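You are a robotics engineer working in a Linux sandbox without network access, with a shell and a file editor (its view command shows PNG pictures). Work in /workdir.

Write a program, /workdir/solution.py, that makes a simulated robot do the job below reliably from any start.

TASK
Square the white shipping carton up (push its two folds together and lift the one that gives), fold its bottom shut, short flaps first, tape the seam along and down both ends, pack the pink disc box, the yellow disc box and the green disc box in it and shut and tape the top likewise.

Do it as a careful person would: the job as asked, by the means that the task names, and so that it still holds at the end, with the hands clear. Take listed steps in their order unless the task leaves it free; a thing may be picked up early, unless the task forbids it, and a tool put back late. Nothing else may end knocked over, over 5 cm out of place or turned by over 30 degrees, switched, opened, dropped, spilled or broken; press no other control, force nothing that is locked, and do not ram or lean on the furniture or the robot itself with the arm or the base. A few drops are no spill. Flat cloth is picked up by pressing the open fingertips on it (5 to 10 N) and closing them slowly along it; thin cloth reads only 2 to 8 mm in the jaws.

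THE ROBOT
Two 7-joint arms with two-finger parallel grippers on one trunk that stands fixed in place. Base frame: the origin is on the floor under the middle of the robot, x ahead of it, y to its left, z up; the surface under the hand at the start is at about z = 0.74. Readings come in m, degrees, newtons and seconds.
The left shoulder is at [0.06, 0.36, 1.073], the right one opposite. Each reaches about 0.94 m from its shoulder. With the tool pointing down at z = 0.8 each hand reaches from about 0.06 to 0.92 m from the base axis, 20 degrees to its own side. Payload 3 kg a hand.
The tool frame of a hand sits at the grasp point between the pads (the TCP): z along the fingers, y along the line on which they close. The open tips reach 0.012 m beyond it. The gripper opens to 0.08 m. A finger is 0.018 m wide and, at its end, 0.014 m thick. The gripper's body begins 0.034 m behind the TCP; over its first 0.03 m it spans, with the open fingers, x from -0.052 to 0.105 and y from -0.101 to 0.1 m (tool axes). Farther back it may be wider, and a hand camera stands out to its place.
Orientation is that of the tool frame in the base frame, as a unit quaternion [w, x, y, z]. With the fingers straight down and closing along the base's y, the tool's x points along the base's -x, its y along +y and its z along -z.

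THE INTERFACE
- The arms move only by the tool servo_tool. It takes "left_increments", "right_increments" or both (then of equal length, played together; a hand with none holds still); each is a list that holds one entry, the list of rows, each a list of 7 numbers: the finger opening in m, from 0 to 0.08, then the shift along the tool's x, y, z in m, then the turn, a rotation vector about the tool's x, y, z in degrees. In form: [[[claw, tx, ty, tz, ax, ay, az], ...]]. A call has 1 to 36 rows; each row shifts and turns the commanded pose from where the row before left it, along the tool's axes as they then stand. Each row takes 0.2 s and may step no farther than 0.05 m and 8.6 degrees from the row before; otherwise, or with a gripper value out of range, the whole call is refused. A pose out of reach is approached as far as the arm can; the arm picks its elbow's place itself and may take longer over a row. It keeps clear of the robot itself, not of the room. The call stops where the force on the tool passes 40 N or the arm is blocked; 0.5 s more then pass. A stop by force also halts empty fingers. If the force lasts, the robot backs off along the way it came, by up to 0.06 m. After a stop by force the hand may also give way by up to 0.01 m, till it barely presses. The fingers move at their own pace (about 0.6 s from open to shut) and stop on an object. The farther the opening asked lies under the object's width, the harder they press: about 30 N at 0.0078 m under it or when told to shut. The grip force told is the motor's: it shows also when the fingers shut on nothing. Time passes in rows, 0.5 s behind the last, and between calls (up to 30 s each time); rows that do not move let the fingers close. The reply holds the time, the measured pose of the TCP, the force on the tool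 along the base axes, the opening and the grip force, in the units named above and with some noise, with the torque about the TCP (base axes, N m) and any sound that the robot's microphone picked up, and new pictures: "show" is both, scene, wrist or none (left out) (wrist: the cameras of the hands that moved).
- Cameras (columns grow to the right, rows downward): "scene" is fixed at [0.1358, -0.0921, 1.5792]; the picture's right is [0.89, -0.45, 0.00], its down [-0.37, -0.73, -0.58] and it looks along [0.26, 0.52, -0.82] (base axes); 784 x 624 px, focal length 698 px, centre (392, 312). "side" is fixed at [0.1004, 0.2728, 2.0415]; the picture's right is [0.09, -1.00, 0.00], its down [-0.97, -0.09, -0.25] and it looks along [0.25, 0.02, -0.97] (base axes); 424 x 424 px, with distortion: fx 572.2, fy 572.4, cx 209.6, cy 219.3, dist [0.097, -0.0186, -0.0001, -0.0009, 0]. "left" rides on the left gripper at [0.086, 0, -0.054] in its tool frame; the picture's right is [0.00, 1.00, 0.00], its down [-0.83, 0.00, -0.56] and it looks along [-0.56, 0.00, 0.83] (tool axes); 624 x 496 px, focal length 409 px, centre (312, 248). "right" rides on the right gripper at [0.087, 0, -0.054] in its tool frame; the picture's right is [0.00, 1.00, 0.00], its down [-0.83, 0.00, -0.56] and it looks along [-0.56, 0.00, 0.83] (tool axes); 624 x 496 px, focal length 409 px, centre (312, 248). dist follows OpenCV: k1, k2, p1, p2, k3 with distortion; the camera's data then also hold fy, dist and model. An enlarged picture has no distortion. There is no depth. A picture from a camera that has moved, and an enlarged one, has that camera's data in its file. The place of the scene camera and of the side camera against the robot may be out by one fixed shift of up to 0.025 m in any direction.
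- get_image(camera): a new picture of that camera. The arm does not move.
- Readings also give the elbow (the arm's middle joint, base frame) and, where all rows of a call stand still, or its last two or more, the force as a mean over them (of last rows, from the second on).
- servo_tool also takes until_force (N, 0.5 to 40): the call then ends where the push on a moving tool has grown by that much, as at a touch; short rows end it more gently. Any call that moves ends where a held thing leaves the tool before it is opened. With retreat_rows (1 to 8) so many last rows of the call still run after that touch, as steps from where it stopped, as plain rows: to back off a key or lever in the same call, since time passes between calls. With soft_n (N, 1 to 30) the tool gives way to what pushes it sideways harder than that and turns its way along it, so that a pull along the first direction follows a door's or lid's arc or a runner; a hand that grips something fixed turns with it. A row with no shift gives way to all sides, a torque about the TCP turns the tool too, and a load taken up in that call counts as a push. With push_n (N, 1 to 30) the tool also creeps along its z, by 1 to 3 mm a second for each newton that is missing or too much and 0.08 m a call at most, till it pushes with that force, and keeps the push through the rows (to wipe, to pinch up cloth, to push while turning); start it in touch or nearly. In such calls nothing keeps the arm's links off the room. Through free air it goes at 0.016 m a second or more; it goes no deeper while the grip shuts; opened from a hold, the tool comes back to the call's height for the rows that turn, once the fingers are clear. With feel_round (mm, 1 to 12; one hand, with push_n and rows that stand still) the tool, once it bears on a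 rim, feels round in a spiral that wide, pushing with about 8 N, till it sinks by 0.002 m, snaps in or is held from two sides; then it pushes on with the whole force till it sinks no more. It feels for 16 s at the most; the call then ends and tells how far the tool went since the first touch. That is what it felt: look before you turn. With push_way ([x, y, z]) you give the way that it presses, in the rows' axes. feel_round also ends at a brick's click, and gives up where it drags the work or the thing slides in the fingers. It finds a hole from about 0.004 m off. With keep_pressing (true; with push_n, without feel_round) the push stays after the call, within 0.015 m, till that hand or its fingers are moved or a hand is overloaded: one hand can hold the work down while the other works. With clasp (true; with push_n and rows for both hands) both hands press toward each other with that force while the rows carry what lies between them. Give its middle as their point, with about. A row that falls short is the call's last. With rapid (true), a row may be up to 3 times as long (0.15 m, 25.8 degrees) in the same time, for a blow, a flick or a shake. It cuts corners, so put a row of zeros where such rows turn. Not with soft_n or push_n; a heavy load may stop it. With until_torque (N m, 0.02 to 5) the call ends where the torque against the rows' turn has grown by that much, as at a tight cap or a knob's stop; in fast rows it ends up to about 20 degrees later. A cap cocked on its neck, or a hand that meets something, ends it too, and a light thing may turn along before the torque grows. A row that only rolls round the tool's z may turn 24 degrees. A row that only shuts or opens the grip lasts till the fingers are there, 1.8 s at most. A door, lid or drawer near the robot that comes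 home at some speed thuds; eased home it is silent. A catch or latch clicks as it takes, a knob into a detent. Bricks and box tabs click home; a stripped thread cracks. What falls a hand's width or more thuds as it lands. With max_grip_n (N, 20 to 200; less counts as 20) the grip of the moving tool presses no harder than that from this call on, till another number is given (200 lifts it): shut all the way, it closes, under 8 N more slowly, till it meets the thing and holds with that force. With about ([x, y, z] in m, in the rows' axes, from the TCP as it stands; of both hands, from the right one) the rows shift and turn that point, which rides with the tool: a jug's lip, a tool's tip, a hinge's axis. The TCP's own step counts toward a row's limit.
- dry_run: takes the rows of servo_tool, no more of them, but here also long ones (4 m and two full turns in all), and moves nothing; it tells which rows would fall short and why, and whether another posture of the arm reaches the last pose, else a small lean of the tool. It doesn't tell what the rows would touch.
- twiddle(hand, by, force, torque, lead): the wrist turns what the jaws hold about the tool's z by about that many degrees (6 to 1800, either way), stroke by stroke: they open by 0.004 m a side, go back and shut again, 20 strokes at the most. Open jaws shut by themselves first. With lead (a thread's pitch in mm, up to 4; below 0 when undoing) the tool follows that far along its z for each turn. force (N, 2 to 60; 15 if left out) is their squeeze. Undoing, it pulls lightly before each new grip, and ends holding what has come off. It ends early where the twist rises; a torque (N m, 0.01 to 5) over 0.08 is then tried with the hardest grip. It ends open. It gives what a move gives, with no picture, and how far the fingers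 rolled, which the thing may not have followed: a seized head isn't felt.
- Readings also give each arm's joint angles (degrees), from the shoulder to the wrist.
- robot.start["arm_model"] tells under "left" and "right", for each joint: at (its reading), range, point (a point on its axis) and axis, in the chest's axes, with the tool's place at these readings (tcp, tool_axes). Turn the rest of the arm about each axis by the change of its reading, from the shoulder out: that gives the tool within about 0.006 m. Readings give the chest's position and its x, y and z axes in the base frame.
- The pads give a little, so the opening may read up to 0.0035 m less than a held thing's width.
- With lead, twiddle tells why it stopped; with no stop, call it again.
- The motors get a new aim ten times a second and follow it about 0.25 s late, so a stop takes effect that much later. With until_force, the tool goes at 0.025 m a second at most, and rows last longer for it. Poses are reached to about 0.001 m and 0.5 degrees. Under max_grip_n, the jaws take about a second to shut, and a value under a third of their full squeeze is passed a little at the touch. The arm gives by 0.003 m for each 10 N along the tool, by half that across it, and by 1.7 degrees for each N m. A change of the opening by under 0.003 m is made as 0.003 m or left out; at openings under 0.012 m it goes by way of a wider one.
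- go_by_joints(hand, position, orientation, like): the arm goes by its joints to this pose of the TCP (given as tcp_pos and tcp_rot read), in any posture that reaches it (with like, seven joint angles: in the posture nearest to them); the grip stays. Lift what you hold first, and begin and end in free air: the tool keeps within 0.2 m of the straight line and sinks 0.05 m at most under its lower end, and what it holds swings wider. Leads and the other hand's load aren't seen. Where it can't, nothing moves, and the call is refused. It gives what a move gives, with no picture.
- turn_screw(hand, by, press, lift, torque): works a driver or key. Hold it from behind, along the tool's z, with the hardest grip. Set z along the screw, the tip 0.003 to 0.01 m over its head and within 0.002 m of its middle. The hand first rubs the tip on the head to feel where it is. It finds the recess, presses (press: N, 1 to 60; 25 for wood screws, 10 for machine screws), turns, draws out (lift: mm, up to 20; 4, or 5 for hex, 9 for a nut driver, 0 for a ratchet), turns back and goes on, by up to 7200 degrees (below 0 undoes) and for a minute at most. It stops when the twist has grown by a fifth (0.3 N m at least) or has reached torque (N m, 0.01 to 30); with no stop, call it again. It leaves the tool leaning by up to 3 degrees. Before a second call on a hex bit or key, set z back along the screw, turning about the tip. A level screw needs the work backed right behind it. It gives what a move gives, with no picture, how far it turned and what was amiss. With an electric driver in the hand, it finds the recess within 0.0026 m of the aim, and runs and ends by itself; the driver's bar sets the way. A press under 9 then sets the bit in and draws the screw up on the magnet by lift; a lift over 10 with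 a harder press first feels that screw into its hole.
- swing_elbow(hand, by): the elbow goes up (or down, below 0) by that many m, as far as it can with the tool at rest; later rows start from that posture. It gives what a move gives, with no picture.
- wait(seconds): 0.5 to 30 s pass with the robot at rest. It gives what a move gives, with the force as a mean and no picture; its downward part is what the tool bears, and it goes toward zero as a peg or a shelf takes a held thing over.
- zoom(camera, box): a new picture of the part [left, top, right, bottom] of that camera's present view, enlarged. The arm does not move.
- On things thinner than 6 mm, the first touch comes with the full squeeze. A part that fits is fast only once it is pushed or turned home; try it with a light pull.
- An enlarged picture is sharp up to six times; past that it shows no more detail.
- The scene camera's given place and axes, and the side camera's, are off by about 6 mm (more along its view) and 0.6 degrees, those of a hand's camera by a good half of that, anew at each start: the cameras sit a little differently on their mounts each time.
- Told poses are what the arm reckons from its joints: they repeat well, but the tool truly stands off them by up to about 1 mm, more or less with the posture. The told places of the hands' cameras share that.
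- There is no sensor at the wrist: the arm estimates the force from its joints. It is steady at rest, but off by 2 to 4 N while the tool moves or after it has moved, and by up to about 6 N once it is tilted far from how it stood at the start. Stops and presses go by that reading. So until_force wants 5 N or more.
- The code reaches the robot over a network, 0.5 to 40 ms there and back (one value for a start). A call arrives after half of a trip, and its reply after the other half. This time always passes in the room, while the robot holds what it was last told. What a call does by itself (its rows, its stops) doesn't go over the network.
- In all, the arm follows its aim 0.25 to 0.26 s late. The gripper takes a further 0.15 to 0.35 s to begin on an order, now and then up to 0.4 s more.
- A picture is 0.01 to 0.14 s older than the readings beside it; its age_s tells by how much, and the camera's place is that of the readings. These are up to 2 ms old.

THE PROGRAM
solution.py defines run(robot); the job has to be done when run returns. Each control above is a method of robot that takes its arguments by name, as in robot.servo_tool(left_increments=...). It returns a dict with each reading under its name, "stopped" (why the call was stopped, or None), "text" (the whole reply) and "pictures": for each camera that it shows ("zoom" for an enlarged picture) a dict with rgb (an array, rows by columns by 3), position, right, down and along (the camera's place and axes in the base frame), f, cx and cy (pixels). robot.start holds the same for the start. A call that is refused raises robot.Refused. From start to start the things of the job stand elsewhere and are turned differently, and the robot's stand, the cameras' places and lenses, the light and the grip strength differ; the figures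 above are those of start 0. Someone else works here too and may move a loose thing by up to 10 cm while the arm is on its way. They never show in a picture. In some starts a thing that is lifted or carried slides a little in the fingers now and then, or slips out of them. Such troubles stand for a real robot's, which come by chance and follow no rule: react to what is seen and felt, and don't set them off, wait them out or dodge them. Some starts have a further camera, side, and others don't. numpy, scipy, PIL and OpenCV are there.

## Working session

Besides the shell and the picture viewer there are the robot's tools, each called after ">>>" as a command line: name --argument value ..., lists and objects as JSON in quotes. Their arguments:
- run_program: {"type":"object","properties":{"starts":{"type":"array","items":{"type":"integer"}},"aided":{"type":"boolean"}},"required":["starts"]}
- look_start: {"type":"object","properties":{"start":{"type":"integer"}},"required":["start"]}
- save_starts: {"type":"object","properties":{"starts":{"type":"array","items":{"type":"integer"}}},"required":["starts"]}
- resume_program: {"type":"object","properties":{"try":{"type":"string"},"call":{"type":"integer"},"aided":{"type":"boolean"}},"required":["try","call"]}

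Start 0 reads:
time_s: 0.0
left_tcp_pos: [0.4166, 0.44, 1.0916]
left_tcp_rot: [0.0, 0.0, 1.0, 0.0]
left_ft_force: [0.0, 0.0, 0.0]
left_torque: [0.0, 0.0, 0.0]
left_gripper_width: 0.0801
left_finger_force: 0.1
left_joint angles: [-10.0, -33.6, -2.4, 147.9, -1.5, 65.7, -11.3]
left_elbow: [-0.0449, 0.3449, 1.3821]
right_tcp_pos: [0.5162, 0.0585, 1.0056]
right_tcp_rot: [0.0, 0.0, 1.0, 0.0]
right_ft_force: [0.0, 0.0, 0.0]
right_torque: [0.0, 0.0, 0.0]
right_gripper_width: 0.0801
right_finger_force: 0.0
right_joint angles: [38.4, 15.7, 4.4, 107.7, -1.4, 56.6, 43.4]
right_elbow: [0.185, -0.253, 1.3547]
chest position: [-0.0002, 0.0001, 1.0731]
chest axes: [[1.0, 0.0004, 0.0], [-0.0004, 1.0, 0.0], [0.0, 0.0, 1.0]]
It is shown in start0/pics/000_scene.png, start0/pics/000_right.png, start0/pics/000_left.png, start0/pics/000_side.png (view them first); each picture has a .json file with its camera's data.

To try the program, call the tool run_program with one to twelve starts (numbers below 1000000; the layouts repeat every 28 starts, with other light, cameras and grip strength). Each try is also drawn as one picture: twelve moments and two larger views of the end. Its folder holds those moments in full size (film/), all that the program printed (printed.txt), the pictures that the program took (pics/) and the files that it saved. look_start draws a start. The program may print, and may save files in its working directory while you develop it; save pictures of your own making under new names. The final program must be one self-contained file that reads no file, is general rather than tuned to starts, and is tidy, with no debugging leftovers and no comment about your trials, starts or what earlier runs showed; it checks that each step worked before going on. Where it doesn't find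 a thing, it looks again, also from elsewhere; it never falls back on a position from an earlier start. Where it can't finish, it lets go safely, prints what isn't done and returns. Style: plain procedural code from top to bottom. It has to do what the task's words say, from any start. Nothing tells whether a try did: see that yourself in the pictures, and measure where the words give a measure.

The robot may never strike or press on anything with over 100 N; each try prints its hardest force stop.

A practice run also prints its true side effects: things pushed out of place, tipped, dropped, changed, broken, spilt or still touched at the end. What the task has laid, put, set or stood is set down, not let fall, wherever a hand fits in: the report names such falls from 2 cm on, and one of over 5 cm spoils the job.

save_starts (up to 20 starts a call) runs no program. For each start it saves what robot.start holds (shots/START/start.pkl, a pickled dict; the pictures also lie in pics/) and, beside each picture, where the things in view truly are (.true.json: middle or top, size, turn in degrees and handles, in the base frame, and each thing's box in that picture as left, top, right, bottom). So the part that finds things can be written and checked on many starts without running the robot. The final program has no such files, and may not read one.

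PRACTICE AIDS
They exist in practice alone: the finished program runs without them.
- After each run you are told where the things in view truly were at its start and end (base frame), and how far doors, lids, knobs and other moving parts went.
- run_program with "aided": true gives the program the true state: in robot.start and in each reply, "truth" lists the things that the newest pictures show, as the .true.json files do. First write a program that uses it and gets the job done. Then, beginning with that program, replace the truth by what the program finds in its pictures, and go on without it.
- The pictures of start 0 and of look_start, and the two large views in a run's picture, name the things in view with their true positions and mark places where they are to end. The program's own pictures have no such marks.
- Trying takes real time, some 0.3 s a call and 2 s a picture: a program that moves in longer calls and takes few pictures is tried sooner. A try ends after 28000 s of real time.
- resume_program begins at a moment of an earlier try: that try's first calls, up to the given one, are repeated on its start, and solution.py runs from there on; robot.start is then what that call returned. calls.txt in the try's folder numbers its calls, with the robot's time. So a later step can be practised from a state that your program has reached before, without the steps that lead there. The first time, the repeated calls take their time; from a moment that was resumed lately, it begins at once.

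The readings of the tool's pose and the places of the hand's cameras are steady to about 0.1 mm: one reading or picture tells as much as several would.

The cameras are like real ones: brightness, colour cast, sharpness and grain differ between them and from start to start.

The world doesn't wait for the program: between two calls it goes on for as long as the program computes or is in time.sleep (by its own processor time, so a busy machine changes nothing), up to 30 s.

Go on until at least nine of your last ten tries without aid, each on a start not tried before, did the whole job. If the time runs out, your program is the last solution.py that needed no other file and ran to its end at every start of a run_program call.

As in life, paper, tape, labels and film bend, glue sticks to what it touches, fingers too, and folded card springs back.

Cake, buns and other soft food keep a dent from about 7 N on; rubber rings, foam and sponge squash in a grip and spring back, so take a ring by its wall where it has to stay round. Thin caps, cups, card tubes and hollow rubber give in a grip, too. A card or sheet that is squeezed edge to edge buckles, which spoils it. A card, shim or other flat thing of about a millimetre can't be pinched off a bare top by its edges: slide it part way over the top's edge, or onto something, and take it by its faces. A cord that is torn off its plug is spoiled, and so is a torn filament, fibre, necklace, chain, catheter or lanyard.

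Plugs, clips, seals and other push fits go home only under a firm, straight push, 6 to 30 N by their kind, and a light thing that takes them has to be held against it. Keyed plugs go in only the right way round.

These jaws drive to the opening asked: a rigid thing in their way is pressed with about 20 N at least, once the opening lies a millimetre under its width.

```bash
cd /workdir; ls -laR . | head -50; cat start0/pics/*.json; nproc; free -g; python3 -c "import cv2, scipy, numpy; print(cv2.__version__, scipy.__version__, numpy.__version__)"
```

```text
.:
total 16
drwxr-xr-x  4 agent agent 4096 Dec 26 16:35 .
drwxr-xr-x 22 root  root  4096 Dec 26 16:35 ..
drwxr-xr-x  2 agent agent 4096 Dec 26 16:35 pics
drwxr-xr-x  3 agent agent 4096 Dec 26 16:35 start0

./pics:
total 8
drwxr-xr-x 2 agent agent 4096 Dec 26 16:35 .
drwxr-xr-x 4 agent agent 4096 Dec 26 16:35 ..

./start0:
total 12
drwxr-xr-x 3 agent agent 4096 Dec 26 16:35 .
drwxr-xr-x 4 agent agent 4096 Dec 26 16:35 ..
drwxr-xr-x 2 agent agent 4096 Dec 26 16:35 pics

./start0/pics:
total 1748
drwxr-xr-x 2 agent agent   4096 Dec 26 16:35 .
drwxr-xr-x 3 agent agent   4096 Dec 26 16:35 ..
-rw-r--r-- 1 agent agent    193 Jan  1  1970 000_left.json
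-rw-r--r-- 1 agent agent 459709 Jan  1  1970 000_left.png
-rw-r--r-- 1 agent agent    194 Jan  1  1970 000_right.json
-rw-r--r-- 1 agent agent 334570 Jan  1  1970 000_right.png
-rw-r--r-- 1 agent agent    199 Jan  1  1970 000_scene.json
-rw-r--r-- 1 agent agent 661602 Jan  1  1970 000_scene.png
-rw-r--r-- 1 agent agent    274 Jan  1  1970 000_side.json
-rw-r--r-- 1 agent agent 299110 Jan  1  1970 000_side.png
{"position": [0.3292, 0.44, 1.1455], "right": [0.0007, 1.0, -0.0014], "down": [0.8282, 0.0002, 0.5604], "along": [0.5604, -0.0016, -0.8282], "f": 408.6, "cx": 312.0, "cy": 248.0, "age_s": 0.04}{"position": [0.4296, 0.0577, 1.0599], "right": [0.0008, 1.0, -0.0016], "down": [0.8278, 0.0002, 0.561], "along": [0.561, -0.0017, -0.8278], "f": 408.6, "cx": 312.0, "cy": 248.0, "age_s": 0.026}{"position": [0.1358, -0.0921, 1.5792], "right": [0.8925, -0.4511, 0.0], "down": [-0.3682, -0.7286, -0.5775], "along": [0.2605, 0.5154, -0.8164], "f": 697.7, "cx": 392.0, "cy": 312.0, "age_s": 0.034}{"position": [0.1004, 0.2728, 2.0415], "right": [0.0882, -0.9961, 0.0], "down": [-0.9652, -0.0855, -0.247], "along": [0.246, 0.0218, -0.969], "f": 572.2, "cx": 209.6, "cy": 219.3, "fy": 572.4, "dist": [0.097, -0.0186, -0.0001, -0.0009, 0], "model": "radial", "age_s": 0.089}2
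               total        used        free      shared  buff/cache   available
Mem:               3           0           3           0           0           3
Swap:              0           0           0
4.12.0 1.16.1 2.3.5
```

View /workdir/start0/pics/000_scene.png

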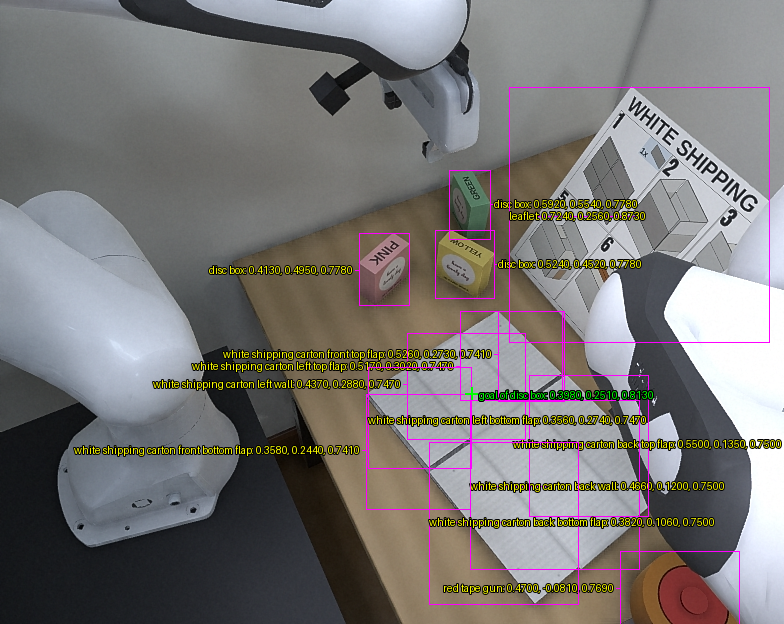

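View /workdir/start0/pics/000_right.png

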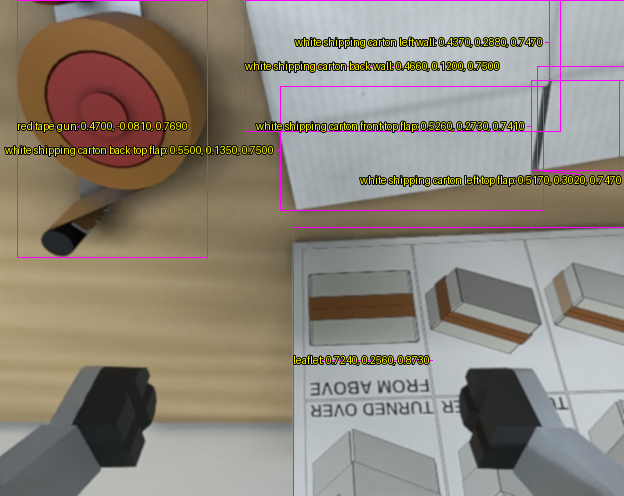

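View /workdir/start0/pics/000_left.png

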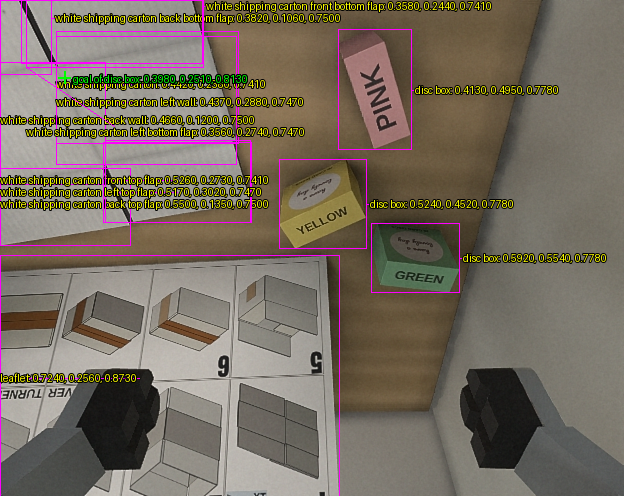

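View /workdir/start0/pics/000_side.png

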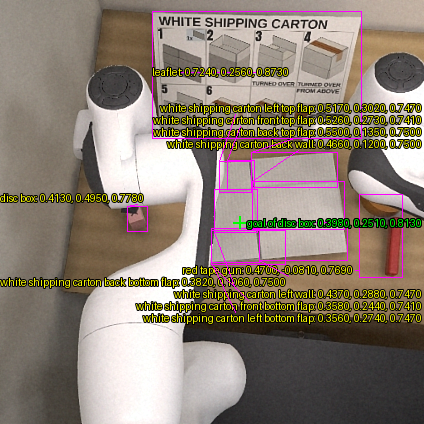

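>>> save_starts --starts '[0,1,2,3,4,5,6,7,8,9,10,11,12,13]'

```text
shots/0: start.pkl, pics/000_scene.true.json, pics/000_right.true.json, pics/000_left.true.json, pics/000_side.true.json
shots/1: start.pkl, pics/000_scene.true.json, pics/000_right.true.json, pics/000_left.true.json, pics/000_side.true.json
shots/2: start.pkl, pics/000_scene.true.json, pics/000_right.true.json, pics/000_left.true.json, pics/000_side.true.json
shots/3: start.pkl, pics/000_scene.true.json, pics/000_right.true.json, pics/000_left.true.json, pics/000_side.true.json
shots/4: start.pkl, pics/000_scene.true.json, pics/000_right.true.json, pics/000_left.true.json, pics/000_side.true.json
shots/5: start.pkl, pics/000_scene.true.json, pics/000_right.true.json, pics/000_left.true.json, pics/000_side.true.json
shots/6: start.pkl, pics/000_scene.true.json, pics/000_right.true.json, pics/000_left.true.json, pics/000_side.true.json
shots/7: start.pkl, pics/000_scene.true.json, pics/000_right.true.json, pics/000_left.true.json, pics/000_side.true.json
shots/8: start.pkl, pics/000_scene.true.json, pics/000_right.true.json, pics/000_left.true.json, pics/000_side.true.json
shots/9: start.pkl, pics/000_scene.true.json, pics/000_right.true.json, pics/000_left.true.json, pics/000_side.true.json
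shots/10: start.pkl, pics/000_scene.true.json, pics/000_right.true.json, pics/000_left.true.json, pics/000_side.true.json
shots/11: start.pkl, pics/000_scene.true.json, pics/000_right.true.json, pics/000_left.true.json, pics/000_side.true.json
shots/12: start.pkl, pics/000_scene.true.json, pics/000_right.true.json, pics/000_left.true.json, pics/000_side.true.json
shots/13: start.pkl, pics/000_scene.true.json, pics/000_right.true.json, pics/000_left.true.json, pics/000_side.true.json
```

>>> save_starts --starts '[14,15,16,17,18,19,20,21,22,23,24,25,26,27]'

```text
shots/14: start.pkl, pics/000_scene.true.json, pics/000_right.true.json, pics/000_left.true.json, pics/000_side.true.json
shots/15: start.pkl, pics/000_scene.true.json, pics/000_right.true.json, pics/000_left.true.json, pics/000_side.true.json
shots/16: start.pkl, pics/000_scene.true.json, pics/000_right.true.json, pics/000_left.true.json, pics/000_side.true.json
shots/17: start.pkl, pics/000_scene.true.json, pics/000_right.true.json, pics/000_left.true.json, pics/000_side.true.json
shots/18: start.pkl, pics/000_scene.true.json, pics/000_right.true.json, pics/000_left.true.json, pics/000_side.true.json
shots/19: start.pkl, pics/000_scene.true.json, pics/000_right.true.json, pics/000_left.true.json, pics/000_side.true.json
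shots/20: start.pkl, pics/000_scene.true.json, pics/000_right.true.json, pics/000_left.true.json, pics/000_side.true.json
shots/21: start.pkl, pics/000_scene.true.json, pics/000_right.true.json, pics/000_left.true.json, pics/000_side.true.json
shots/22: start.pkl, pics/000_scene.true.json, pics/000_right.true.json, pics/000_left.true.json, pics/000_side.true.json
shots/23: start.pkl, pics/000_scene.true.json, pics/000_right.true.json, pics/000_left.true.json, pics/000_side.true.json
shots/24: start.pkl, pics/000_scene.true.json, pics/000_right.true.json, pics/000_left.true.json, pics/000_side.true.json
shots/25: start.pkl, pics/000_scene.true.json, pics/000_right.true.json, pics/000_left.true.json, pics/000_side.true.json
shots/26: start.pkl, pics/000_scene.true.json, pics/000_right.true.json, pics/000_left.true.json, pics/000_side.true.json
shots/27: start.pkl, pics/000_scene.true.json, pics/000_right.true.json, pics/000_left.true.json, pics/000_side.true.json
```

```bash
cd /workdir; ls -R shots/0; cat shots/0/pics/000_scene.true.json; python3 -c "
import pickle
d=pickle.load(open('shots/0/start.pkl','rb'))
for k,v in d.items():
    if k=='pictures':
        for c,p in v.items(): print(c,{a:(b if a!='rgb' else b.shape) for a,b in p.items()})
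    else: print(k,v)
"
```

```text
shots/0:
pics
start.pkl

shots/0/pics:
000_left.json
000_left.png
000_left.true.json
000_right.json
000_right.png
000_right.true.json
000_scene.json
000_scene.png
000_scene.true.json
000_side.json
000_side.png
000_side.true.json
{"time_s": 0.0, "things": [{"name": "white shipping carton", "centre": [0.442, 0.258, 0.741], "size": [0.2, 0.1, 0.003], "yaw": -80.0, "tilt": 0, "foot_top_z": [0.74, 0.743]}, {"name": "disc box", "centre": [0.413, 0.495, 0.778], "size": [0.076, 0.032, 0.076], "yaw": -157.0, "tilt": 0, "foot_top_z": [0.74, 0.816], "box": [359, 233, 409, 305]}, {"name": "white shipping carton inside", "top": [0.398, 0.251, 0.813], "size": [0.188, 0.128], "yaw": -80.0}, {"name": "disc box", "centre": [0.524, 0.452, 0.778], "size": [0.076, 0.032, 0.076], "yaw": 118.0, "tilt": 0, "foot_top_z": [0.74, 0.816], "box": [435, 230, 494, 298]}, {"name": "disc box", "centre": [0.592, 0.554, 0.778], "size": [0.076, 0.032, 0.076], "yaw": 82.0, "tilt": 0, "foot_top_z": [0.74, 0.816], "box": [449, 170, 490, 239]}, {"name": "white shipping carton back wall", "centre": [0.466, 0.12, 0.75], "moves": "turns", "axis": [-0.99, -0.17, 0.0], "pivot": [0.483, 0.022, 0.748], "now": 178.0, "shut_open": [90.0, 0.0], "box": [470, 400, 639, 569]}, {"name": "white shipping carton back top flap", "centre": [0.55, 0.135, 0.75], "handles": [[0.577, 0.14, 0.75]], "moves": "turns", "axis": [-0.17, 0.99, 0.0], "pivot": [0.515, 0.129, 0.75], "now": 0.0, "shut_open": [90.0, 0.0], "box": [529, 375, 648, 516]}, {"name": "red tape gun", "centre": [0.47, -0.081, 0.769], "size": [0.307, 0.125, 0.058], "yaw": -4.0, "tilt": 0, "foot_top_z": [0.74, 0.798], "handles": [[0.376, -0.093, 0.769]], "box": [620, 551, 739, 624]}, {"name": "white shipping carton back bottom flap", "centre":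 [0.382, 0.106, 0.75], "handles": [[0.36, 0.069, 0.75]], "moves": "turns", "axis": [0.17, -0.99, 0.0], "pivot": [0.417, 0.112, 0.75], "now": 0.0, "shut_open": [90.0, 0.0], "box": [429, 442, 578, 604]}, {"name": "leaflet", "centre": [0.724, 0.256, 0.873], "size": [0.42, 0.193, 0.265], "yaw": -87.0, "tilt": 0, "foot_top_z": [0.74, 1.005], "box": [509, 87, 769, 342]}, {"name": "white shipping carton front top flap", "centre": [0.526, 0.273, 0.741], "handles": [[0.553, 0.278, 0.741]], "moves": "turns", "axis": [0.17, -0.99, 0.0], "pivot": [0.491, 0.267, 0.741], "now": 0.0, "shut_open": [90.0, 0.0], "box": [498, 311, 564, 401]}, {"name": "white shipping carton left wall", "centre": [0.437, 0.288, 0.747], "moves": "turns", "axis": [-0.99, -0.17, 0.0], "pivot": [0.449, 0.219, 0.748], "now": 2.0, "shut_open": [90.0, 0.0], "box": [407, 333, 525, 439]}, {"name": "white shipping carton left top flap", "centre": [0.517, 0.302, 0.747], "handles": [[0.544, 0.307, 0.747]], "moves": "turns", "axis": [-0.17, 0.98, -0.03], "pivot": [0.482, 0.296, 0.747], "now": 0.0, "shut_open": [90.0, 0.0], "box": [460, 311, 562, 400]}, {"name": "white shipping carton front bottom flap", "centre": [0.358, 0.244, 0.741], "handles": [[0.325, 0.271, 0.741]], "moves": "turns", "axis": [-0.17, 0.99, 0.0], "pivot": [0.393, 0.25, 0.741], "now": 0.0, "shut_open": [90.0, 0.0], "box": [366, 394, 470, 509]}, {"name": "white shipping carton left bottom flap", "centre": [0.356, 0.274, 0.747], "handles": [[0.333, 0.247, 0.748]], "moves": "turns", "axis": [0.17, -0.98, 0.03], "pivot": [0.391, 0.28, 0.747], "now": 0.0, "shut_open": [90.0, 0.0], "box": [368, 367, 471, 468]}]}stopped None
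text time_s: 0.0
left_tcp_pos: [0.4166, 0.44, 1.0916]
left_tcp_rot: [0.0, 0.0, 1.0, 0.0]
left_ft_force: [0.0, 0.0, 0.0]
left_torque: [0.0, 0.0, 0.0]
left_gripper_width: 0.0801
left_finger_force: 0.1
left_joint angles: [-10.0, -33.6, -2.4, 147.9, -1.5, 65.7, -11.3]
left_elbow: [-0.0449, 0.3449, 1.3821]
right_tcp_pos: [0.5162, 0.0585, 1.0056]
right_tcp_rot: [0.0, 0.0, 1.0, 0.0]
right_ft_force: [0.0, 0.0, 0.0]
right_torque: [0.0, 0.0, 0.0]
right_gripper_width: 0.0801
right_finger_force: 0.0
right_joint angles: [38.4, 15.7, 4.4, 107.7, -1.4, 56.6, 43.4]
right_elbow: [0.185, -0.253, 1.3547]
chest position: [-0.0002, 0.0001, 1.0731]
chest axes: [[1.0, 0.0004, 0.0], [-0.0004, 1.0, 0.0], [0.0, 0.0, 1.0]]
time_s 0.0
left_tcp_pos [0.4166, 0.44, 1.0916]
left_tcp_rot [0.0, 0.0, 1.0, 0.0]
left_ft_force [0.0, 0.0, 0.0]
left_torque [0.0, 0.0, 0.0]
left_gripper_width 0.0801
left_finger_force 0.1
left_joint angles [-10.0, -33.6, -2.4, 147.9, -1.5, 65.7, -11.3]
left_elbow [-0.0449, 0.3449, 1.3821]
right_tcp_pos [0.5162, 0.0585, 1.0056]
right_tcp_rot [0.0, 0.0, 1.0, 0.0]
right_ft_force [0.0, 0.0, 0.0]
right_torque [0.0, 0.0, 0.0]
right_gripper_width 0.0801
right_finger_force 0.0
right_joint angles [38.4, 15.7, 4.4, 107.7, -1.4, 56.6, 43.4]
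right_elbow [0.185, -0.253, 1.3547]
chest position [-0.0002, 0.0001, 1.0731]
chest axes [[1.0, 0.0004, 0.0], [-0.0004, 1.0, 0.0], [0.0, 0.0, 1.0]]
scene {'position': array([ 0.1358, -0.0921,  1.5792]), 'right': array([ 0.8925, -0.4511,  0.    ]), 'down': array([-0.3682, -0.7286, -0.5775]), 'along': array([ 0.2605,  0.5154, -0.8164]), 'f': 697.7, 'cx': 392.0, 'cy': 312.0, 'age_s': 0.034, 'rgb': (624, 784, 3)}
right {'position': array([0.4296, 0.0577, 1.0599]), 'right': array([ 8.0e-04,  1.0e+00, -1.6e-03]), 'down': array([8.278e-01, 2.000e-04, 5.610e-01]), 'along': array([ 0.561 , -0.0017, -0.8278]), 'f': 408.6, 'cx': 312.0, 'cy': 248.0, 'age_s': 0.026, 'rgb': (496, 624, 3)}
left {'position': array([0.3292, 0.44  , 1.1455]), 'right': array([ 7.0e-04,  1.0e+00, -1.4e-03]), 'down': array([8.282e-01, 2.000e-04, 5.604e-01]), 'along': array([ 0.5604, -0.0016, -0.8282]), 'f': 408.6, 'cx': 312.0, 'cy': 248.0, 'age_s': 0.04, 'rgb': (496, 624, 3)}
side {'position': array([0.1004, 0.2728, 2.0415]), 'right': array([ 0.0882, -0.9961,  0.    ]), 'down': array([-0.9652, -0.0855, -0.247 ]), 'along': array([ 0.246 ,  0.0218, -0.969 ]), 'f': 572.2, 'cx': 209.6, 'cy': 219.3, 'fy': 572.4, 'dist': array([ 0.097 , -0.0186, -0.0001, -0.0009,  0.    ]), 'model': 'radial', 'age_s': 0.089, 'rgb': (424, 424, 3)}
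arm_model {'left': {'at': [-9.98, -33.62, -2.36, 147.93, -1.47, 65.71, -11.33], 'range': [[-164.0, 164.0], [-99.0, 99.0], [-164.0, 164.0], [6.0, 174.0], [-164.0, 164.0], [-33.0, 179.0], [-209.0, 119.0]], 'point': [[0.06, 0.36, 0.0], [0.06, 0.36, 0.0], [-0.1123, 0.3297, 0.2631], [-0.0453, 0.3449, 0.3088], [0.3307, 0.4225, 0.2258], [0.3307, 0.4225, 0.2258], [0.4169, 0.4399, 0.1187]], 'axis': [[0.0, 0.0, -1.0], [-0.1733, 0.9849, 0.0], [0.5453, 0.096, -0.8327], [-0.2069, 0.9781, -0.0228], [-0.8934, -0.1794, 0.4119], [-0.1967, 0.9805, 0.0005], [0.0007, -0.0004, 1.0]], 'slides': [False, False, False, False, False, False, False], 'tcp': [0.4168, 0.4399, 0.0187], 'tool_axes': [[-1.0, -0.0003, 0.0007], [-0.0003, 1.0, 0.0004], [-0.0007, 0.0004, -1.0]]}, 'right': {'at': [38.39, 15.74, 4.44, 107.68, -1.44, 56.63, 43.45], 'range': [[-164.0, 164.0], [-99.0, 99.0], [-164.0, 164.0], [6.0, 174.0], [-164.0, 164.0], [-33.0, 179.0], [-209.0, 119.0]], 'point': [[0.06, -0.36, 0.0], [0.06, -0.36, 0.0], [0.1272, -0.3068, 0.3042], [0.1853, -0.2526, 0.2818], [0.4525, -0.0024, 0.1395], [0.4525, -0.0024, 0.1395], [0.5163, 0.0582, 0.0325]], 'axis': [[0.0, 0.0, 1.0], [-0.621, 0.7838, 0.0], [0.2126, 0.1684, 0.9625], [-0.6775, 0.7352, 0.021], [0.6063, 0.5744, -0.55], [-0.6877, 0.726, 0.0], [0.0001, 0.0, -1.0]], 'slides': [False, False, False, False, False, False, False], 'tcp': [0.5164, 0.0582, -0.0675], 'tool_axes': [[-1.0, 0.0, -0.0001], [0.0, 1.0, 0.0], [0.0001, 0.0, -1.0]]}}
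```

```bash
cd /workdir; cat > mont.py <<'EOF'
import sys, cv2, numpy as np
def mont(paths, out, cols=4, w=480, labels=None):
    ims=[]
    for i,p in enumerate(paths):
        im=cv2.imread(p) if isinstance(p,str) else p
        if im is None: im=np.zeros((100,100,3),np.uint8)
        h=int(im.shape[0]*w/im.shape[1])
        im=cv2.resize(im,(w,h),interpolation=cv2.INTER_AREA)
        lab=labels[i] if labels else (p.split('/')[-1] if isinstance(p,str) else str(i))
        cv2.putText(im,lab,(4,16),cv2.FONT_HERSHEY_SIMPLEX,0.5,(0,255,255),1,cv2.LINE_AA)
        ims.append(im)
    H=max(i.shape[0] for i in ims)
    ims=[np.pad(i,((0,H-i.shape[0]),(0,0),(0,0))) for i in ims]
    while len(ims)%cols: ims.append(np.zeros_like(ims[0]))
    cv2.imwrite(out,np.vstack([np.hstack(ims[r:r+cols]) for r in range(0,len(ims),cols)]))
if __name__=='__main__':
    mont(sys.argv[4:],sys.argv[1],int(sys.argv[2]),int(sys.argv[3]))
EOF
mkdir -p v
python3 -c "
from mont import mont
mont([f'shots/{i}/pics/000_scene.png' for i in range(12)],'v/a.png',4,480,[str(i) for i in range(12)])
mont([f'shots/{i}/pics/000_scene.png' for i in range(12,28)],'v/b.png',4,480,[str(i) for i in range(12,28)])
"
python3 - <<'EOF'
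import json,glob,pickle
for i in range(28):
    T={}
    boxes=[]
    for f in glob.glob(f'shots/{i}/pics/*.true.json'):
        for t in json.load(open(f))['things']:
            if t['name']=='disc box':
                k=(tuple(t['centre']),t['yaw'],tuple(t['size']))
                if k not in boxes: boxes.append(k)
            else: T[t['name']]=t
    d=pickle.load(open(f'shots/{i}/start.pkl','rb'))
    print(i, list(d['pictures'].keys()), d['left_tcp_pos'], d['right_tcp_pos'])
    for k,t in T.items():
        if 'flap' in k or 'wall' in k: continue
        print('   ',k,t.get('centre',t.get('top')),t['size'],t['yaw'],t.get('handles',''))
    for b in boxes: print('    box',b)
EOF
```

```text
0 ['scene', 'right', 'left', 'side'] [0.4166, 0.44, 1.0916] [0.5162, 0.0585, 1.0056]
    white shipping carton [0.442, 0.258, 0.741] [0.2, 0.1, 0.003] -80.0 
    white shipping carton inside [0.398, 0.251, 0.813] [0.188, 0.128] -80.0 
    red tape gun [0.47, -0.081, 0.769] [0.307, 0.125, 0.058] -4.0 [[0.376, -0.093, 0.769]]
    leaflet [0.724, 0.256, 0.873] [0.42, 0.193, 0.265] -87.0 
    box ((0.413, 0.495, 0.778), -157.0, (0.076, 0.032, 0.076))
    box ((0.524, 0.452, 0.778), 118.0, (0.076, 0.032, 0.076))
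    box ((0.592, 0.554, 0.778), 82.0, (0.076, 0.032, 0.076))
1 ['scene', 'right', 'left', 'side'] [0.3399, 0.448, 1.0842] [0.5343, 0.095, 1.0642]
    white shipping carton [0.634, 0.234, 0.741] [0.2, 0.1, 0.003] -99.0 
    white shipping carton inside [0.59, 0.241, 0.813] [0.188, 0.128] -99.0 
    red tape gun [0.688, -0.159, 0.769] [0.307, 0.125, 0.058] -5.0 [[0.593, -0.167, 0.769]]
    box ((0.47, 0.375, 0.778), 111.0, (0.076, 0.032, 0.076))
    box ((0.609, 0.514, 0.778), -98.0, (0.076, 0.032, 0.076))
    box ((0.548, 0.405, 0.778), 112.0, (0.076, 0.032, 0.076))
2 ['scene', 'right', 'left', 'side'] [0.4424, 0.4305, 1.0082] [0.5825, -0.0341, 1.013]
    white shipping carton [0.553, 0.167, 0.741] [0.2, 0.1, 0.003] -88.0 
    white shipping carton inside [0.508, 0.165, 0.813] [0.188, 0.128] -88.0 
    red tape gun [0.659, -0.159, 0.769] [0.307, 0.125, 0.058] 31.0 [[0.588, -0.222, 0.769]]
    box ((0.604, 0.334, 0.778), 118.0, (0.076, 0.032, 0.076))
    box ((0.476, 0.361, 0.778), 31.0, (0.076, 0.032, 0.076))
    box ((0.737, 0.425, 0.778), 119.0, (0.076, 0.032, 0.076))
3 ['scene', 'right', 'left', 'side'] [0.2715, 0.4021, 1.0574] [0.4819, 0.0558, 0.9971]
    white shipping carton [0.543, 0.175, 0.741] [0.2, 0.1, 0.003] -128.0 
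    white shipping carton inside [0.508, 0.202, 0.813] [0.188, 0.128] -128.0 
    red tape gun [0.52, -0.198, 0.769] [0.307, 0.125, 0.058] 3.0 [[0.427, -0.22, 0.769]]
    box ((0.402, 0.461, 0.778), 150.0, (0.076, 0.032, 0.076))
    box ((0.524, 0.417, 0.778), -158.0, (0.076, 0.032, 0.076))
    box ((0.633, 0.428, 0.778), 103.0, (0.076, 0.032, 0.076))
4 ['scene', 'right', 'left', 'side'] [0.3501, 0.4368, 1.0274] [0.5733, 0.1046, 1.0084]
    white shipping carton [0.632, 0.17, 0.741] [0.2, 0.1, 0.003] -165.0 
    white shipping carton inside [0.62, 0.213, 0.813] [0.188, 0.128] -165.0 
    red tape gun [0.589, -0.136, 0.769] [0.307, 0.125, 0.058] 10.0 [[0.5, -0.169, 0.769]]
    leaflet [0.909, 0.17, 0.873] [0.42, 0.193, 0.265] -90.0 
    box ((0.506, 0.516, 0.778), 111.0, (0.076, 0.032, 0.076))
    box ((0.417, 0.399, 0.778), -114.0, (0.076, 0.032, 0.076))
    box ((0.689, 0.491, 0.778), 152.0, (0.076, 0.032, 0.076))
5 ['scene', 'right', 'left', 'side'] [0.4593, 0.4805, 1.0206] [0.4806, 0.0667, 1.0384]
    white shipping carton [0.45, 0.295, 0.741] [0.2, 0.1, 0.003] -58.0 
    white shipping carton inside [0.412, 0.272, 0.813] [0.188, 0.128] -58.0 
    red tape gun [0.615, -0.109, 0.769] [0.307, 0.125, 0.058] 6.0 [[0.524, -0.136, 0.769]]
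    box ((0.44, 0.49, 0.778), -171.0, (0.076, 0.032, 0.076))
    box ((0.562, 0.467, 0.778), -57.0, (0.076, 0.032, 0.076))
    box ((0.529, 0.583, 0.778), -122.0, (0.076, 0.032, 0.076))
6 ['scene', 'right', 'left', 'side'] [0.3527, 0.3849, 1.0421] [0.4843, 0.0335, 1.0743]
    white shipping carton [0.515, 0.251, 0.741] [0.2, 0.1, 0.003] -8.0 
    white shipping carton inside [0.509, 0.206, 0.813] [0.188, 0.128] -8.0 
    red tape gun [0.626, -0.115, 0.769] [0.307, 0.125, 0.058] 23.0 [[0.546, -0.168, 0.769]]
    box ((0.685, 0.446, 0.778), -130.0, (0.076, 0.032, 0.076))
    box ((0.575, 0.428, 0.778), -130.0, (0.076, 0.032, 0.076))
    box ((0.475, 0.501, 0.778), -166.0, (0.076, 0.032, 0.076))
7 ['scene', 'right', 'left', 'side'] [0.3077, 0.4676, 1.0902] [0.5524, 0.111, 1.0228]
    white shipping carton [0.517, 0.202, 0.741] [0.2, 0.1, 0.003] -111.0 
    white shipping carton inside [0.475, 0.218, 0.813] [0.188, 0.128] -111.0 
    box ((0.455, 0.417, 0.778), -142.0, (0.076, 0.032, 0.076))
    box ((0.604, 0.479, 0.778), 47.0, (0.076, 0.032, 0.076))
    box ((0.446, 0.505, 0.778), 14.0, (0.076, 0.032, 0.076))
8 ['scene', 'right', 'left', 'side'] [0.6457, 0.1263, 1.0959] [0.4749, -0.3755, 1.0814]
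    white shipping carton [0.673, -0.295, 0.741] [0.2, 0.1, 0.003] -132.0 
    white shipping carton inside [0.64, -0.265, 0.813] [0.188, 0.128] -132.0 
    red tape gun [0.492, -0.641, 0.769] [0.307, 0.125, 0.058] -49.0 [[0.418, -0.582, 0.769]]
    box ((0.757, -0.081, 0.778), 158.0, (0.076, 0.032, 0.076))
    box ((0.874, -0.2, 0.778), 93.0, (0.076, 0.032, 0.076))
    box ((0.912, -0.094, 0.778), -53.0, (0.076, 0.032, 0.076))
9 ['scene', 'right', 'left', 'side'] [0.3899, 0.4012, 1.007] [0.4082, 0.0446, 1.0517]
    white shipping carton inside [0.646, 0.228, 0.813] [0.188, 0.128] -149.0 
    red tape gun [0.611, -0.092, 0.769] [0.307, 0.125, 0.058] 2.0 [[0.519, -0.113, 0.769]]
    box ((0.486, 0.357, 0.778), 166.0, (0.076, 0.032, 0.076))
    box ((0.608, 0.516, 0.778), -154.0, (0.076, 0.032, 0.076))
    box ((0.692, 0.419, 0.778), 119.0, (0.076, 0.032, 0.076))
10 ['scene', 'right', 'left', 'side'] [0.4928, 0.4273, 1.0817] [0.409, -0.0356, 1.0883]
    white shipping carton [0.729, 0.163, 0.741] [0.2, 0.1, 0.003] -108.0 
    white shipping carton inside [0.686, 0.176, 0.813] [0.188, 0.128] -108.0 
    red tape gun [0.616, -0.162, 0.769] [0.307, 0.125, 0.058] 17.0 [[0.532, -0.205, 0.769]]
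    box ((0.528, 0.449, 0.778), -24.0, (0.076, 0.032, 0.076))
    box ((0.52, 0.247, 0.778), -56.0, (0.076, 0.032, 0.076))
    box ((0.635, 0.448, 0.778), -62.0, (0.076, 0.032, 0.076))
11 ['scene', 'right', 'left', 'side'] [0.3992, 0.3922, 1.0127] [0.4855, -0.002, 1.085]
    white shipping carton [0.627, 0.196, 0.741] [0.2, 0.1, 0.003] -129.0 
    white shipping carton inside [0.593, 0.224, 0.813] [0.188, 0.128] -129.0 
    red tape gun [0.523, -0.144, 0.769] [0.307, 0.125, 0.058] 17.0 [[0.439, -0.188, 0.769]]
    box ((0.403, 0.439, 0.778), 133.0, (0.076, 0.032, 0.076))
    box ((0.47, 0.312, 0.778), 47.0, (0.076, 0.032, 0.076))
    box ((0.679, 0.365, 0.778), 43.0, (0.076, 0.032, 0.076))
12 ['scene', 'right', 'left', 'side'] [0.3378, 0.4079, 1.0852] [0.5849, 0.0068, 1.0371]
    white shipping carton [0.705, 0.19, 0.741] [0.2, 0.1, 0.003] -87.0 
    white shipping carton inside [0.66, 0.188, 0.813] [0.188, 0.128] -87.0 
    red tape gun [0.63, -0.136, 0.769] [0.307, 0.125, 0.058] 5.0 [[0.539, -0.162, 0.769]]
    box ((0.534, 0.45, 0.778), 178.0, (0.076, 0.032, 0.076))
    box ((0.732, 0.378, 0.778), -105.0, (0.076, 0.032, 0.076))
    box ((0.643, 0.363, 0.778), -45.0, (0.076, 0.032, 0.076))
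13 ['scene', 'right', 'left', 'side'] [0.3682, 0.3857, 1.0969] [0.4072, 0.0515, 1.0639]
    white shipping carton [0.517, 0.187, 0.741] [0.2, 0.1, 0.003] -95.0 
    white shipping carton inside [0.472, 0.191, 0.813] [0.188, 0.128] -95.0 
    box ((0.561, 0.36, 0.778), 152.0, (0.076, 0.032, 0.076))
    box ((0.51, 0.474, 0.778), 35.0, (0.076, 0.032, 0.076))
    box ((0.72, 0.268, 0.778), -90.0, (0.076, 0.032, 0.076))
14 ['scene', 'right', 'left', 'side'] [0.379, 0.3961, 1.0115] [0.5886, 0.0266, 1.0595]
    white shipping carton [0.554, 0.197, 0.741] [0.2, 0.1, 0.003] -64.0 
    white shipping carton inside [0.514, 0.177, 0.813] [0.188, 0.128] -64.0 
    red tape gun [0.615, -0.102, 0.769] [0.307, 0.125, 0.058] -2.0 [[0.521, -0.117, 0.769]]
    box ((0.476, 0.435, 0.778), -168.0, (0.076, 0.032, 0.076))
    box ((0.597, 0.514, 0.778), -165.0, (0.076, 0.032, 0.076))
    box ((0.699, 0.489, 0.778), 118.0, (0.076, 0.032, 0.076))
15 ['scene', 'right', 'left', 'side'] [0.3828, 0.3835, 1.0556] [0.535, 0.018, 1.0514]
    white shipping carton [0.616, 0.177, 0.741] [0.2, 0.1, 0.003] -89.0 
    white shipping carton inside [0.571, 0.176, 0.813] [0.188, 0.128] -89.0 
    red tape gun [0.561, -0.201, 0.769] [0.307, 0.125, 0.058] 11.0 [[0.473, -0.236, 0.769]]
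    leaflet [0.901, 0.151, 0.873] [0.42, 0.193, 0.265] -89.0 
    box ((0.368, 0.404, 0.778), -144.0, (0.076, 0.032, 0.076))
    box ((0.529, 0.37, 0.778), -178.0, (0.076, 0.032, 0.076))
    box ((0.673, 0.362, 0.778), 105.0, (0.076, 0.032, 0.076))
16 ['scene', 'right', 'left', 'side'] [0.4607, 0.4417, 1.0884] [0.612, 0.0102, 1.0438]
    white shipping carton [0.614, 0.145, 0.741] [0.2, 0.1, 0.003] -89.0 
    white shipping carton inside [0.569, 0.144, 0.813] [0.188, 0.128] -89.0 
    red tape gun [0.745, -0.212, 0.769] [0.307, 0.125, 0.058] 5.0 [[0.653, -0.238, 0.769]]
    leaflet [0.941, 0.174, 0.873] [0.42, 0.193, 0.265] -108.0 
    box ((0.677, 0.457, 0.778), -19.0, (0.076, 0.032, 0.076))
    box ((0.486, 0.396, 0.778), 99.0, (0.076, 0.032, 0.076))
    box ((0.634, 0.346, 0.778), 15.0, (0.076, 0.032, 0.076))
17 ['scene', 'right', 'left', 'side'] [0.3104, 0.4661, 1.1042] [0.4777, 0.0846, 1.0622]
    white shipping carton [0.548, 0.256, 0.741] [0.2, 0.1, 0.003] -78.0 
    white shipping carton inside [0.505, 0.246, 0.813] [0.188, 0.128] -78.0 
    red tape gun [0.573, -0.141, 0.769] [0.307, 0.125, 0.058] -6.0 [[0.478, -0.15, 0.769]]
    box ((0.474, 0.536, 0.778), 153.0, (0.076, 0.032, 0.076))
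    box ((0.683, 0.506, 0.778), 26.0, (0.076, 0.032, 0.076))
    box ((0.577, 0.438, 0.778), 83.0, (0.076, 0.032, 0.076))
18 ['scene', 'right', 'left', 'side'] [0.3814, 0.4395, 1.0724] [0.4815, 0.0603, 1.0048]
    white shipping carton [0.476, 0.154, 0.741] [0.2, 0.1, 0.003] -89.0 
    white shipping carton inside [0.432, 0.154, 0.813] [0.188, 0.128] -89.0 
    box ((0.496, 0.437, 0.778), 177.0, (0.076, 0.032, 0.076))
    box ((0.681, 0.275, 0.778), 54.0, (0.076, 0.032, 0.076))
    box ((0.627, 0.382, 0.778), 134.0, (0.076, 0.032, 0.076))
19 ['scene', 'right', 'left', 'side'] [0.3749, 0.4531, 1.0579] [0.4074, 0.0529, 1.064]
    white shipping carton [0.67, 0.271, 0.741] [0.2, 0.1, 0.003] -88.0 
    white shipping carton inside [0.625, 0.27, 0.813] [0.188, 0.128] -88.0 
    red tape gun [0.611, -0.105, 0.769] [0.307, 0.125, 0.058] 31.0 [[0.54, -0.168, 0.769]]
    box ((0.423, 0.41, 0.778), -77.0, (0.076, 0.032, 0.076))
    box ((0.602, 0.495, 0.778), -4.0, (0.076, 0.032, 0.076))
    box ((0.714, 0.44, 0.778), -45.0, (0.076, 0.032, 0.076))
20 ['scene', 'right', 'left', 'side'] [0.3025, 0.3786, 1.1033] [0.4832, 0.0472, 1.0354]
    white shipping carton inside [0.586, 0.234, 0.813] [0.188, 0.128] -106.0 
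    red tape gun [0.565, -0.099, 0.769] [0.307, 0.125, 0.058] 9.0 [[0.475, -0.13, 0.769]]
    box ((0.623, 0.484, 0.778), 180.0, (0.076, 0.032, 0.076))
    box ((0.6, 0.391, 0.778), 64.0, (0.076, 0.032, 0.076))
    box ((0.497, 0.466, 0.778), -161.0, (0.076, 0.032, 0.076))
21 ['scene', 'right', 'left', 'side'] [0.3542, 0.4411, 1.0523] [0.6053, 0.0082, 1.0816]
    white shipping carton [0.463, 0.237, 0.741] [0.2, 0.1, 0.003] -85.0 
    white shipping carton inside [0.419, 0.234, 0.813] [0.188, 0.128] -85.0 
    red tape gun [0.56, -0.163, 0.769] [0.307, 0.125, 0.058] 9.0 [[0.47, -0.194, 0.769]]
    leaflet [0.881, 0.096, 0.873] [0.42, 0.193, 0.265] -80.0 
    box ((0.412, 0.399, 0.778), 88.0, (0.076, 0.032, 0.076))
    box ((0.66, 0.369, 0.778), 168.0, (0.076, 0.032, 0.076))
    box ((0.569, 0.447, 0.778), -41.0, (0.076, 0.032, 0.076))
22 ['scene', 'right', 'left', 'side'] [0.3422, 0.3983, 1.062] [0.4851, 0.0018, 1.0804]
    white shipping carton [0.57, 0.19, 0.741] [0.2, 0.1, 0.003] -90.0 
    white shipping carton inside [0.525, 0.19, 0.813] [0.188, 0.128] -90.0 
    red tape gun [0.589, -0.186, 0.769] [0.307, 0.125, 0.058] 10.0 [[0.5, -0.219, 0.769]]
    box ((0.439, 0.422, 0.778), 115.0, (0.076, 0.032, 0.076))
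    box ((0.542, 0.429, 0.778), 42.0, (0.076, 0.032, 0.076))
    box ((0.754, 0.37, 0.778), 150.0, (0.076, 0.032, 0.076))
23 ['scene', 'right', 'left', 'side'] [0.3846, 0.4277, 1.0625] [0.4839, 0.0324, 1.0902]
    white shipping carton [0.546, 0.17, 0.741] [0.2, 0.1, 0.003] -86.0 
    white shipping carton inside [0.501, 0.167, 0.813] [0.188, 0.128] -86.0 
    box ((0.558, 0.343, 0.778), 23.0, (0.076, 0.032, 0.076))
    box ((0.67, 0.312, 0.778), -9.0, (0.076, 0.032, 0.076))
    box ((0.651, 0.428, 0.778), 120.0, (0.076, 0.032, 0.076))
24 ['scene', 'right', 'left', 'side'] [0.3932, 0.4246, 1.0057] [0.4091, 0.031, 1.1022]
    white shipping carton [0.652, 0.175, 0.741] [0.2, 0.1, 0.003] -100.0 
    white shipping carton inside [0.608, 0.183, 0.813] [0.188, 0.128] -100.0 
    box ((0.513, 0.357, 0.778), 130.0, (0.076, 0.032, 0.076))
    box ((0.726, 0.368, 0.778), 114.0, (0.076, 0.032, 0.076))
    box ((0.638, 0.392, 0.778), -73.0, (0.076, 0.032, 0.076))
25 ['scene', 'right', 'left', 'side'] [0.5681, 0.1125, 1.0748] [0.4588, -0.351, 1.0246]
    white shipping carton [0.755, -0.305, 0.741] [0.2, 0.1, 0.003] -120.0 
    white shipping carton inside [0.717, -0.282, 0.813] [0.188, 0.128] -120.0 
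    red tape gun [0.435, -0.573, 0.769] [0.307, 0.125, 0.058] -38.0 [[0.351, -0.529, 0.769]]
    box ((0.811, -0.024, 0.778), 73.0, (0.076, 0.032, 0.076))
    box ((0.766, -0.11, 0.778), 147.0, (0.076, 0.032, 0.076))
    box ((0.906, -0.153, 0.778), -31.0, (0.076, 0.032, 0.076))
26 ['scene', 'right', 'left', 'side'] [0.3844, 0.3978, 1.1001] [0.4809, 0.0653, 1.0326]
    white shipping carton [0.605, 0.222, 0.741] [0.2, 0.1, 0.003] -86.0 
    white shipping carton inside [0.56, 0.219, 0.813] [0.188, 0.128] -86.0 
    red tape gun [0.572, -0.144, 0.769] [0.307, 0.125, 0.058] -10.0 [[0.477, -0.144, 0.769]]
    box ((0.444, 0.431, 0.778), -98.0, (0.076, 0.032, 0.076))
    box ((0.57, 0.458, 0.778), 123.0, (0.076, 0.032, 0.076))
    box ((0.72, 0.446, 0.778), -85.0, (0.076, 0.032, 0.076))
27 ['scene', 'right', 'left', 'side'] [0.3399, 0.4757, 1.104] [0.409, 0.0338, 1.0859]
    white shipping carton [0.529, 0.355, 0.741] [0.2, 0.1, 0.003] -101.0 
    white shipping carton inside [0.485, 0.364, 0.813] [0.188, 0.128] -101.0 
    red tape gun [0.557, -0.18, 0.769] [0.307, 0.125, 0.058] 3.0 [[0.465, -0.202, 0.769]]
    box ((0.356, 0.47, 0.778), -9.0, (0.076, 0.032, 0.076))
    box ((0.326, 0.401, 0.778), -27.0, (0.076, 0.032, 0.076))
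    box ((0.486, 0.531, 0.778), -111.0, (0.076, 0.032, 0.076))
```

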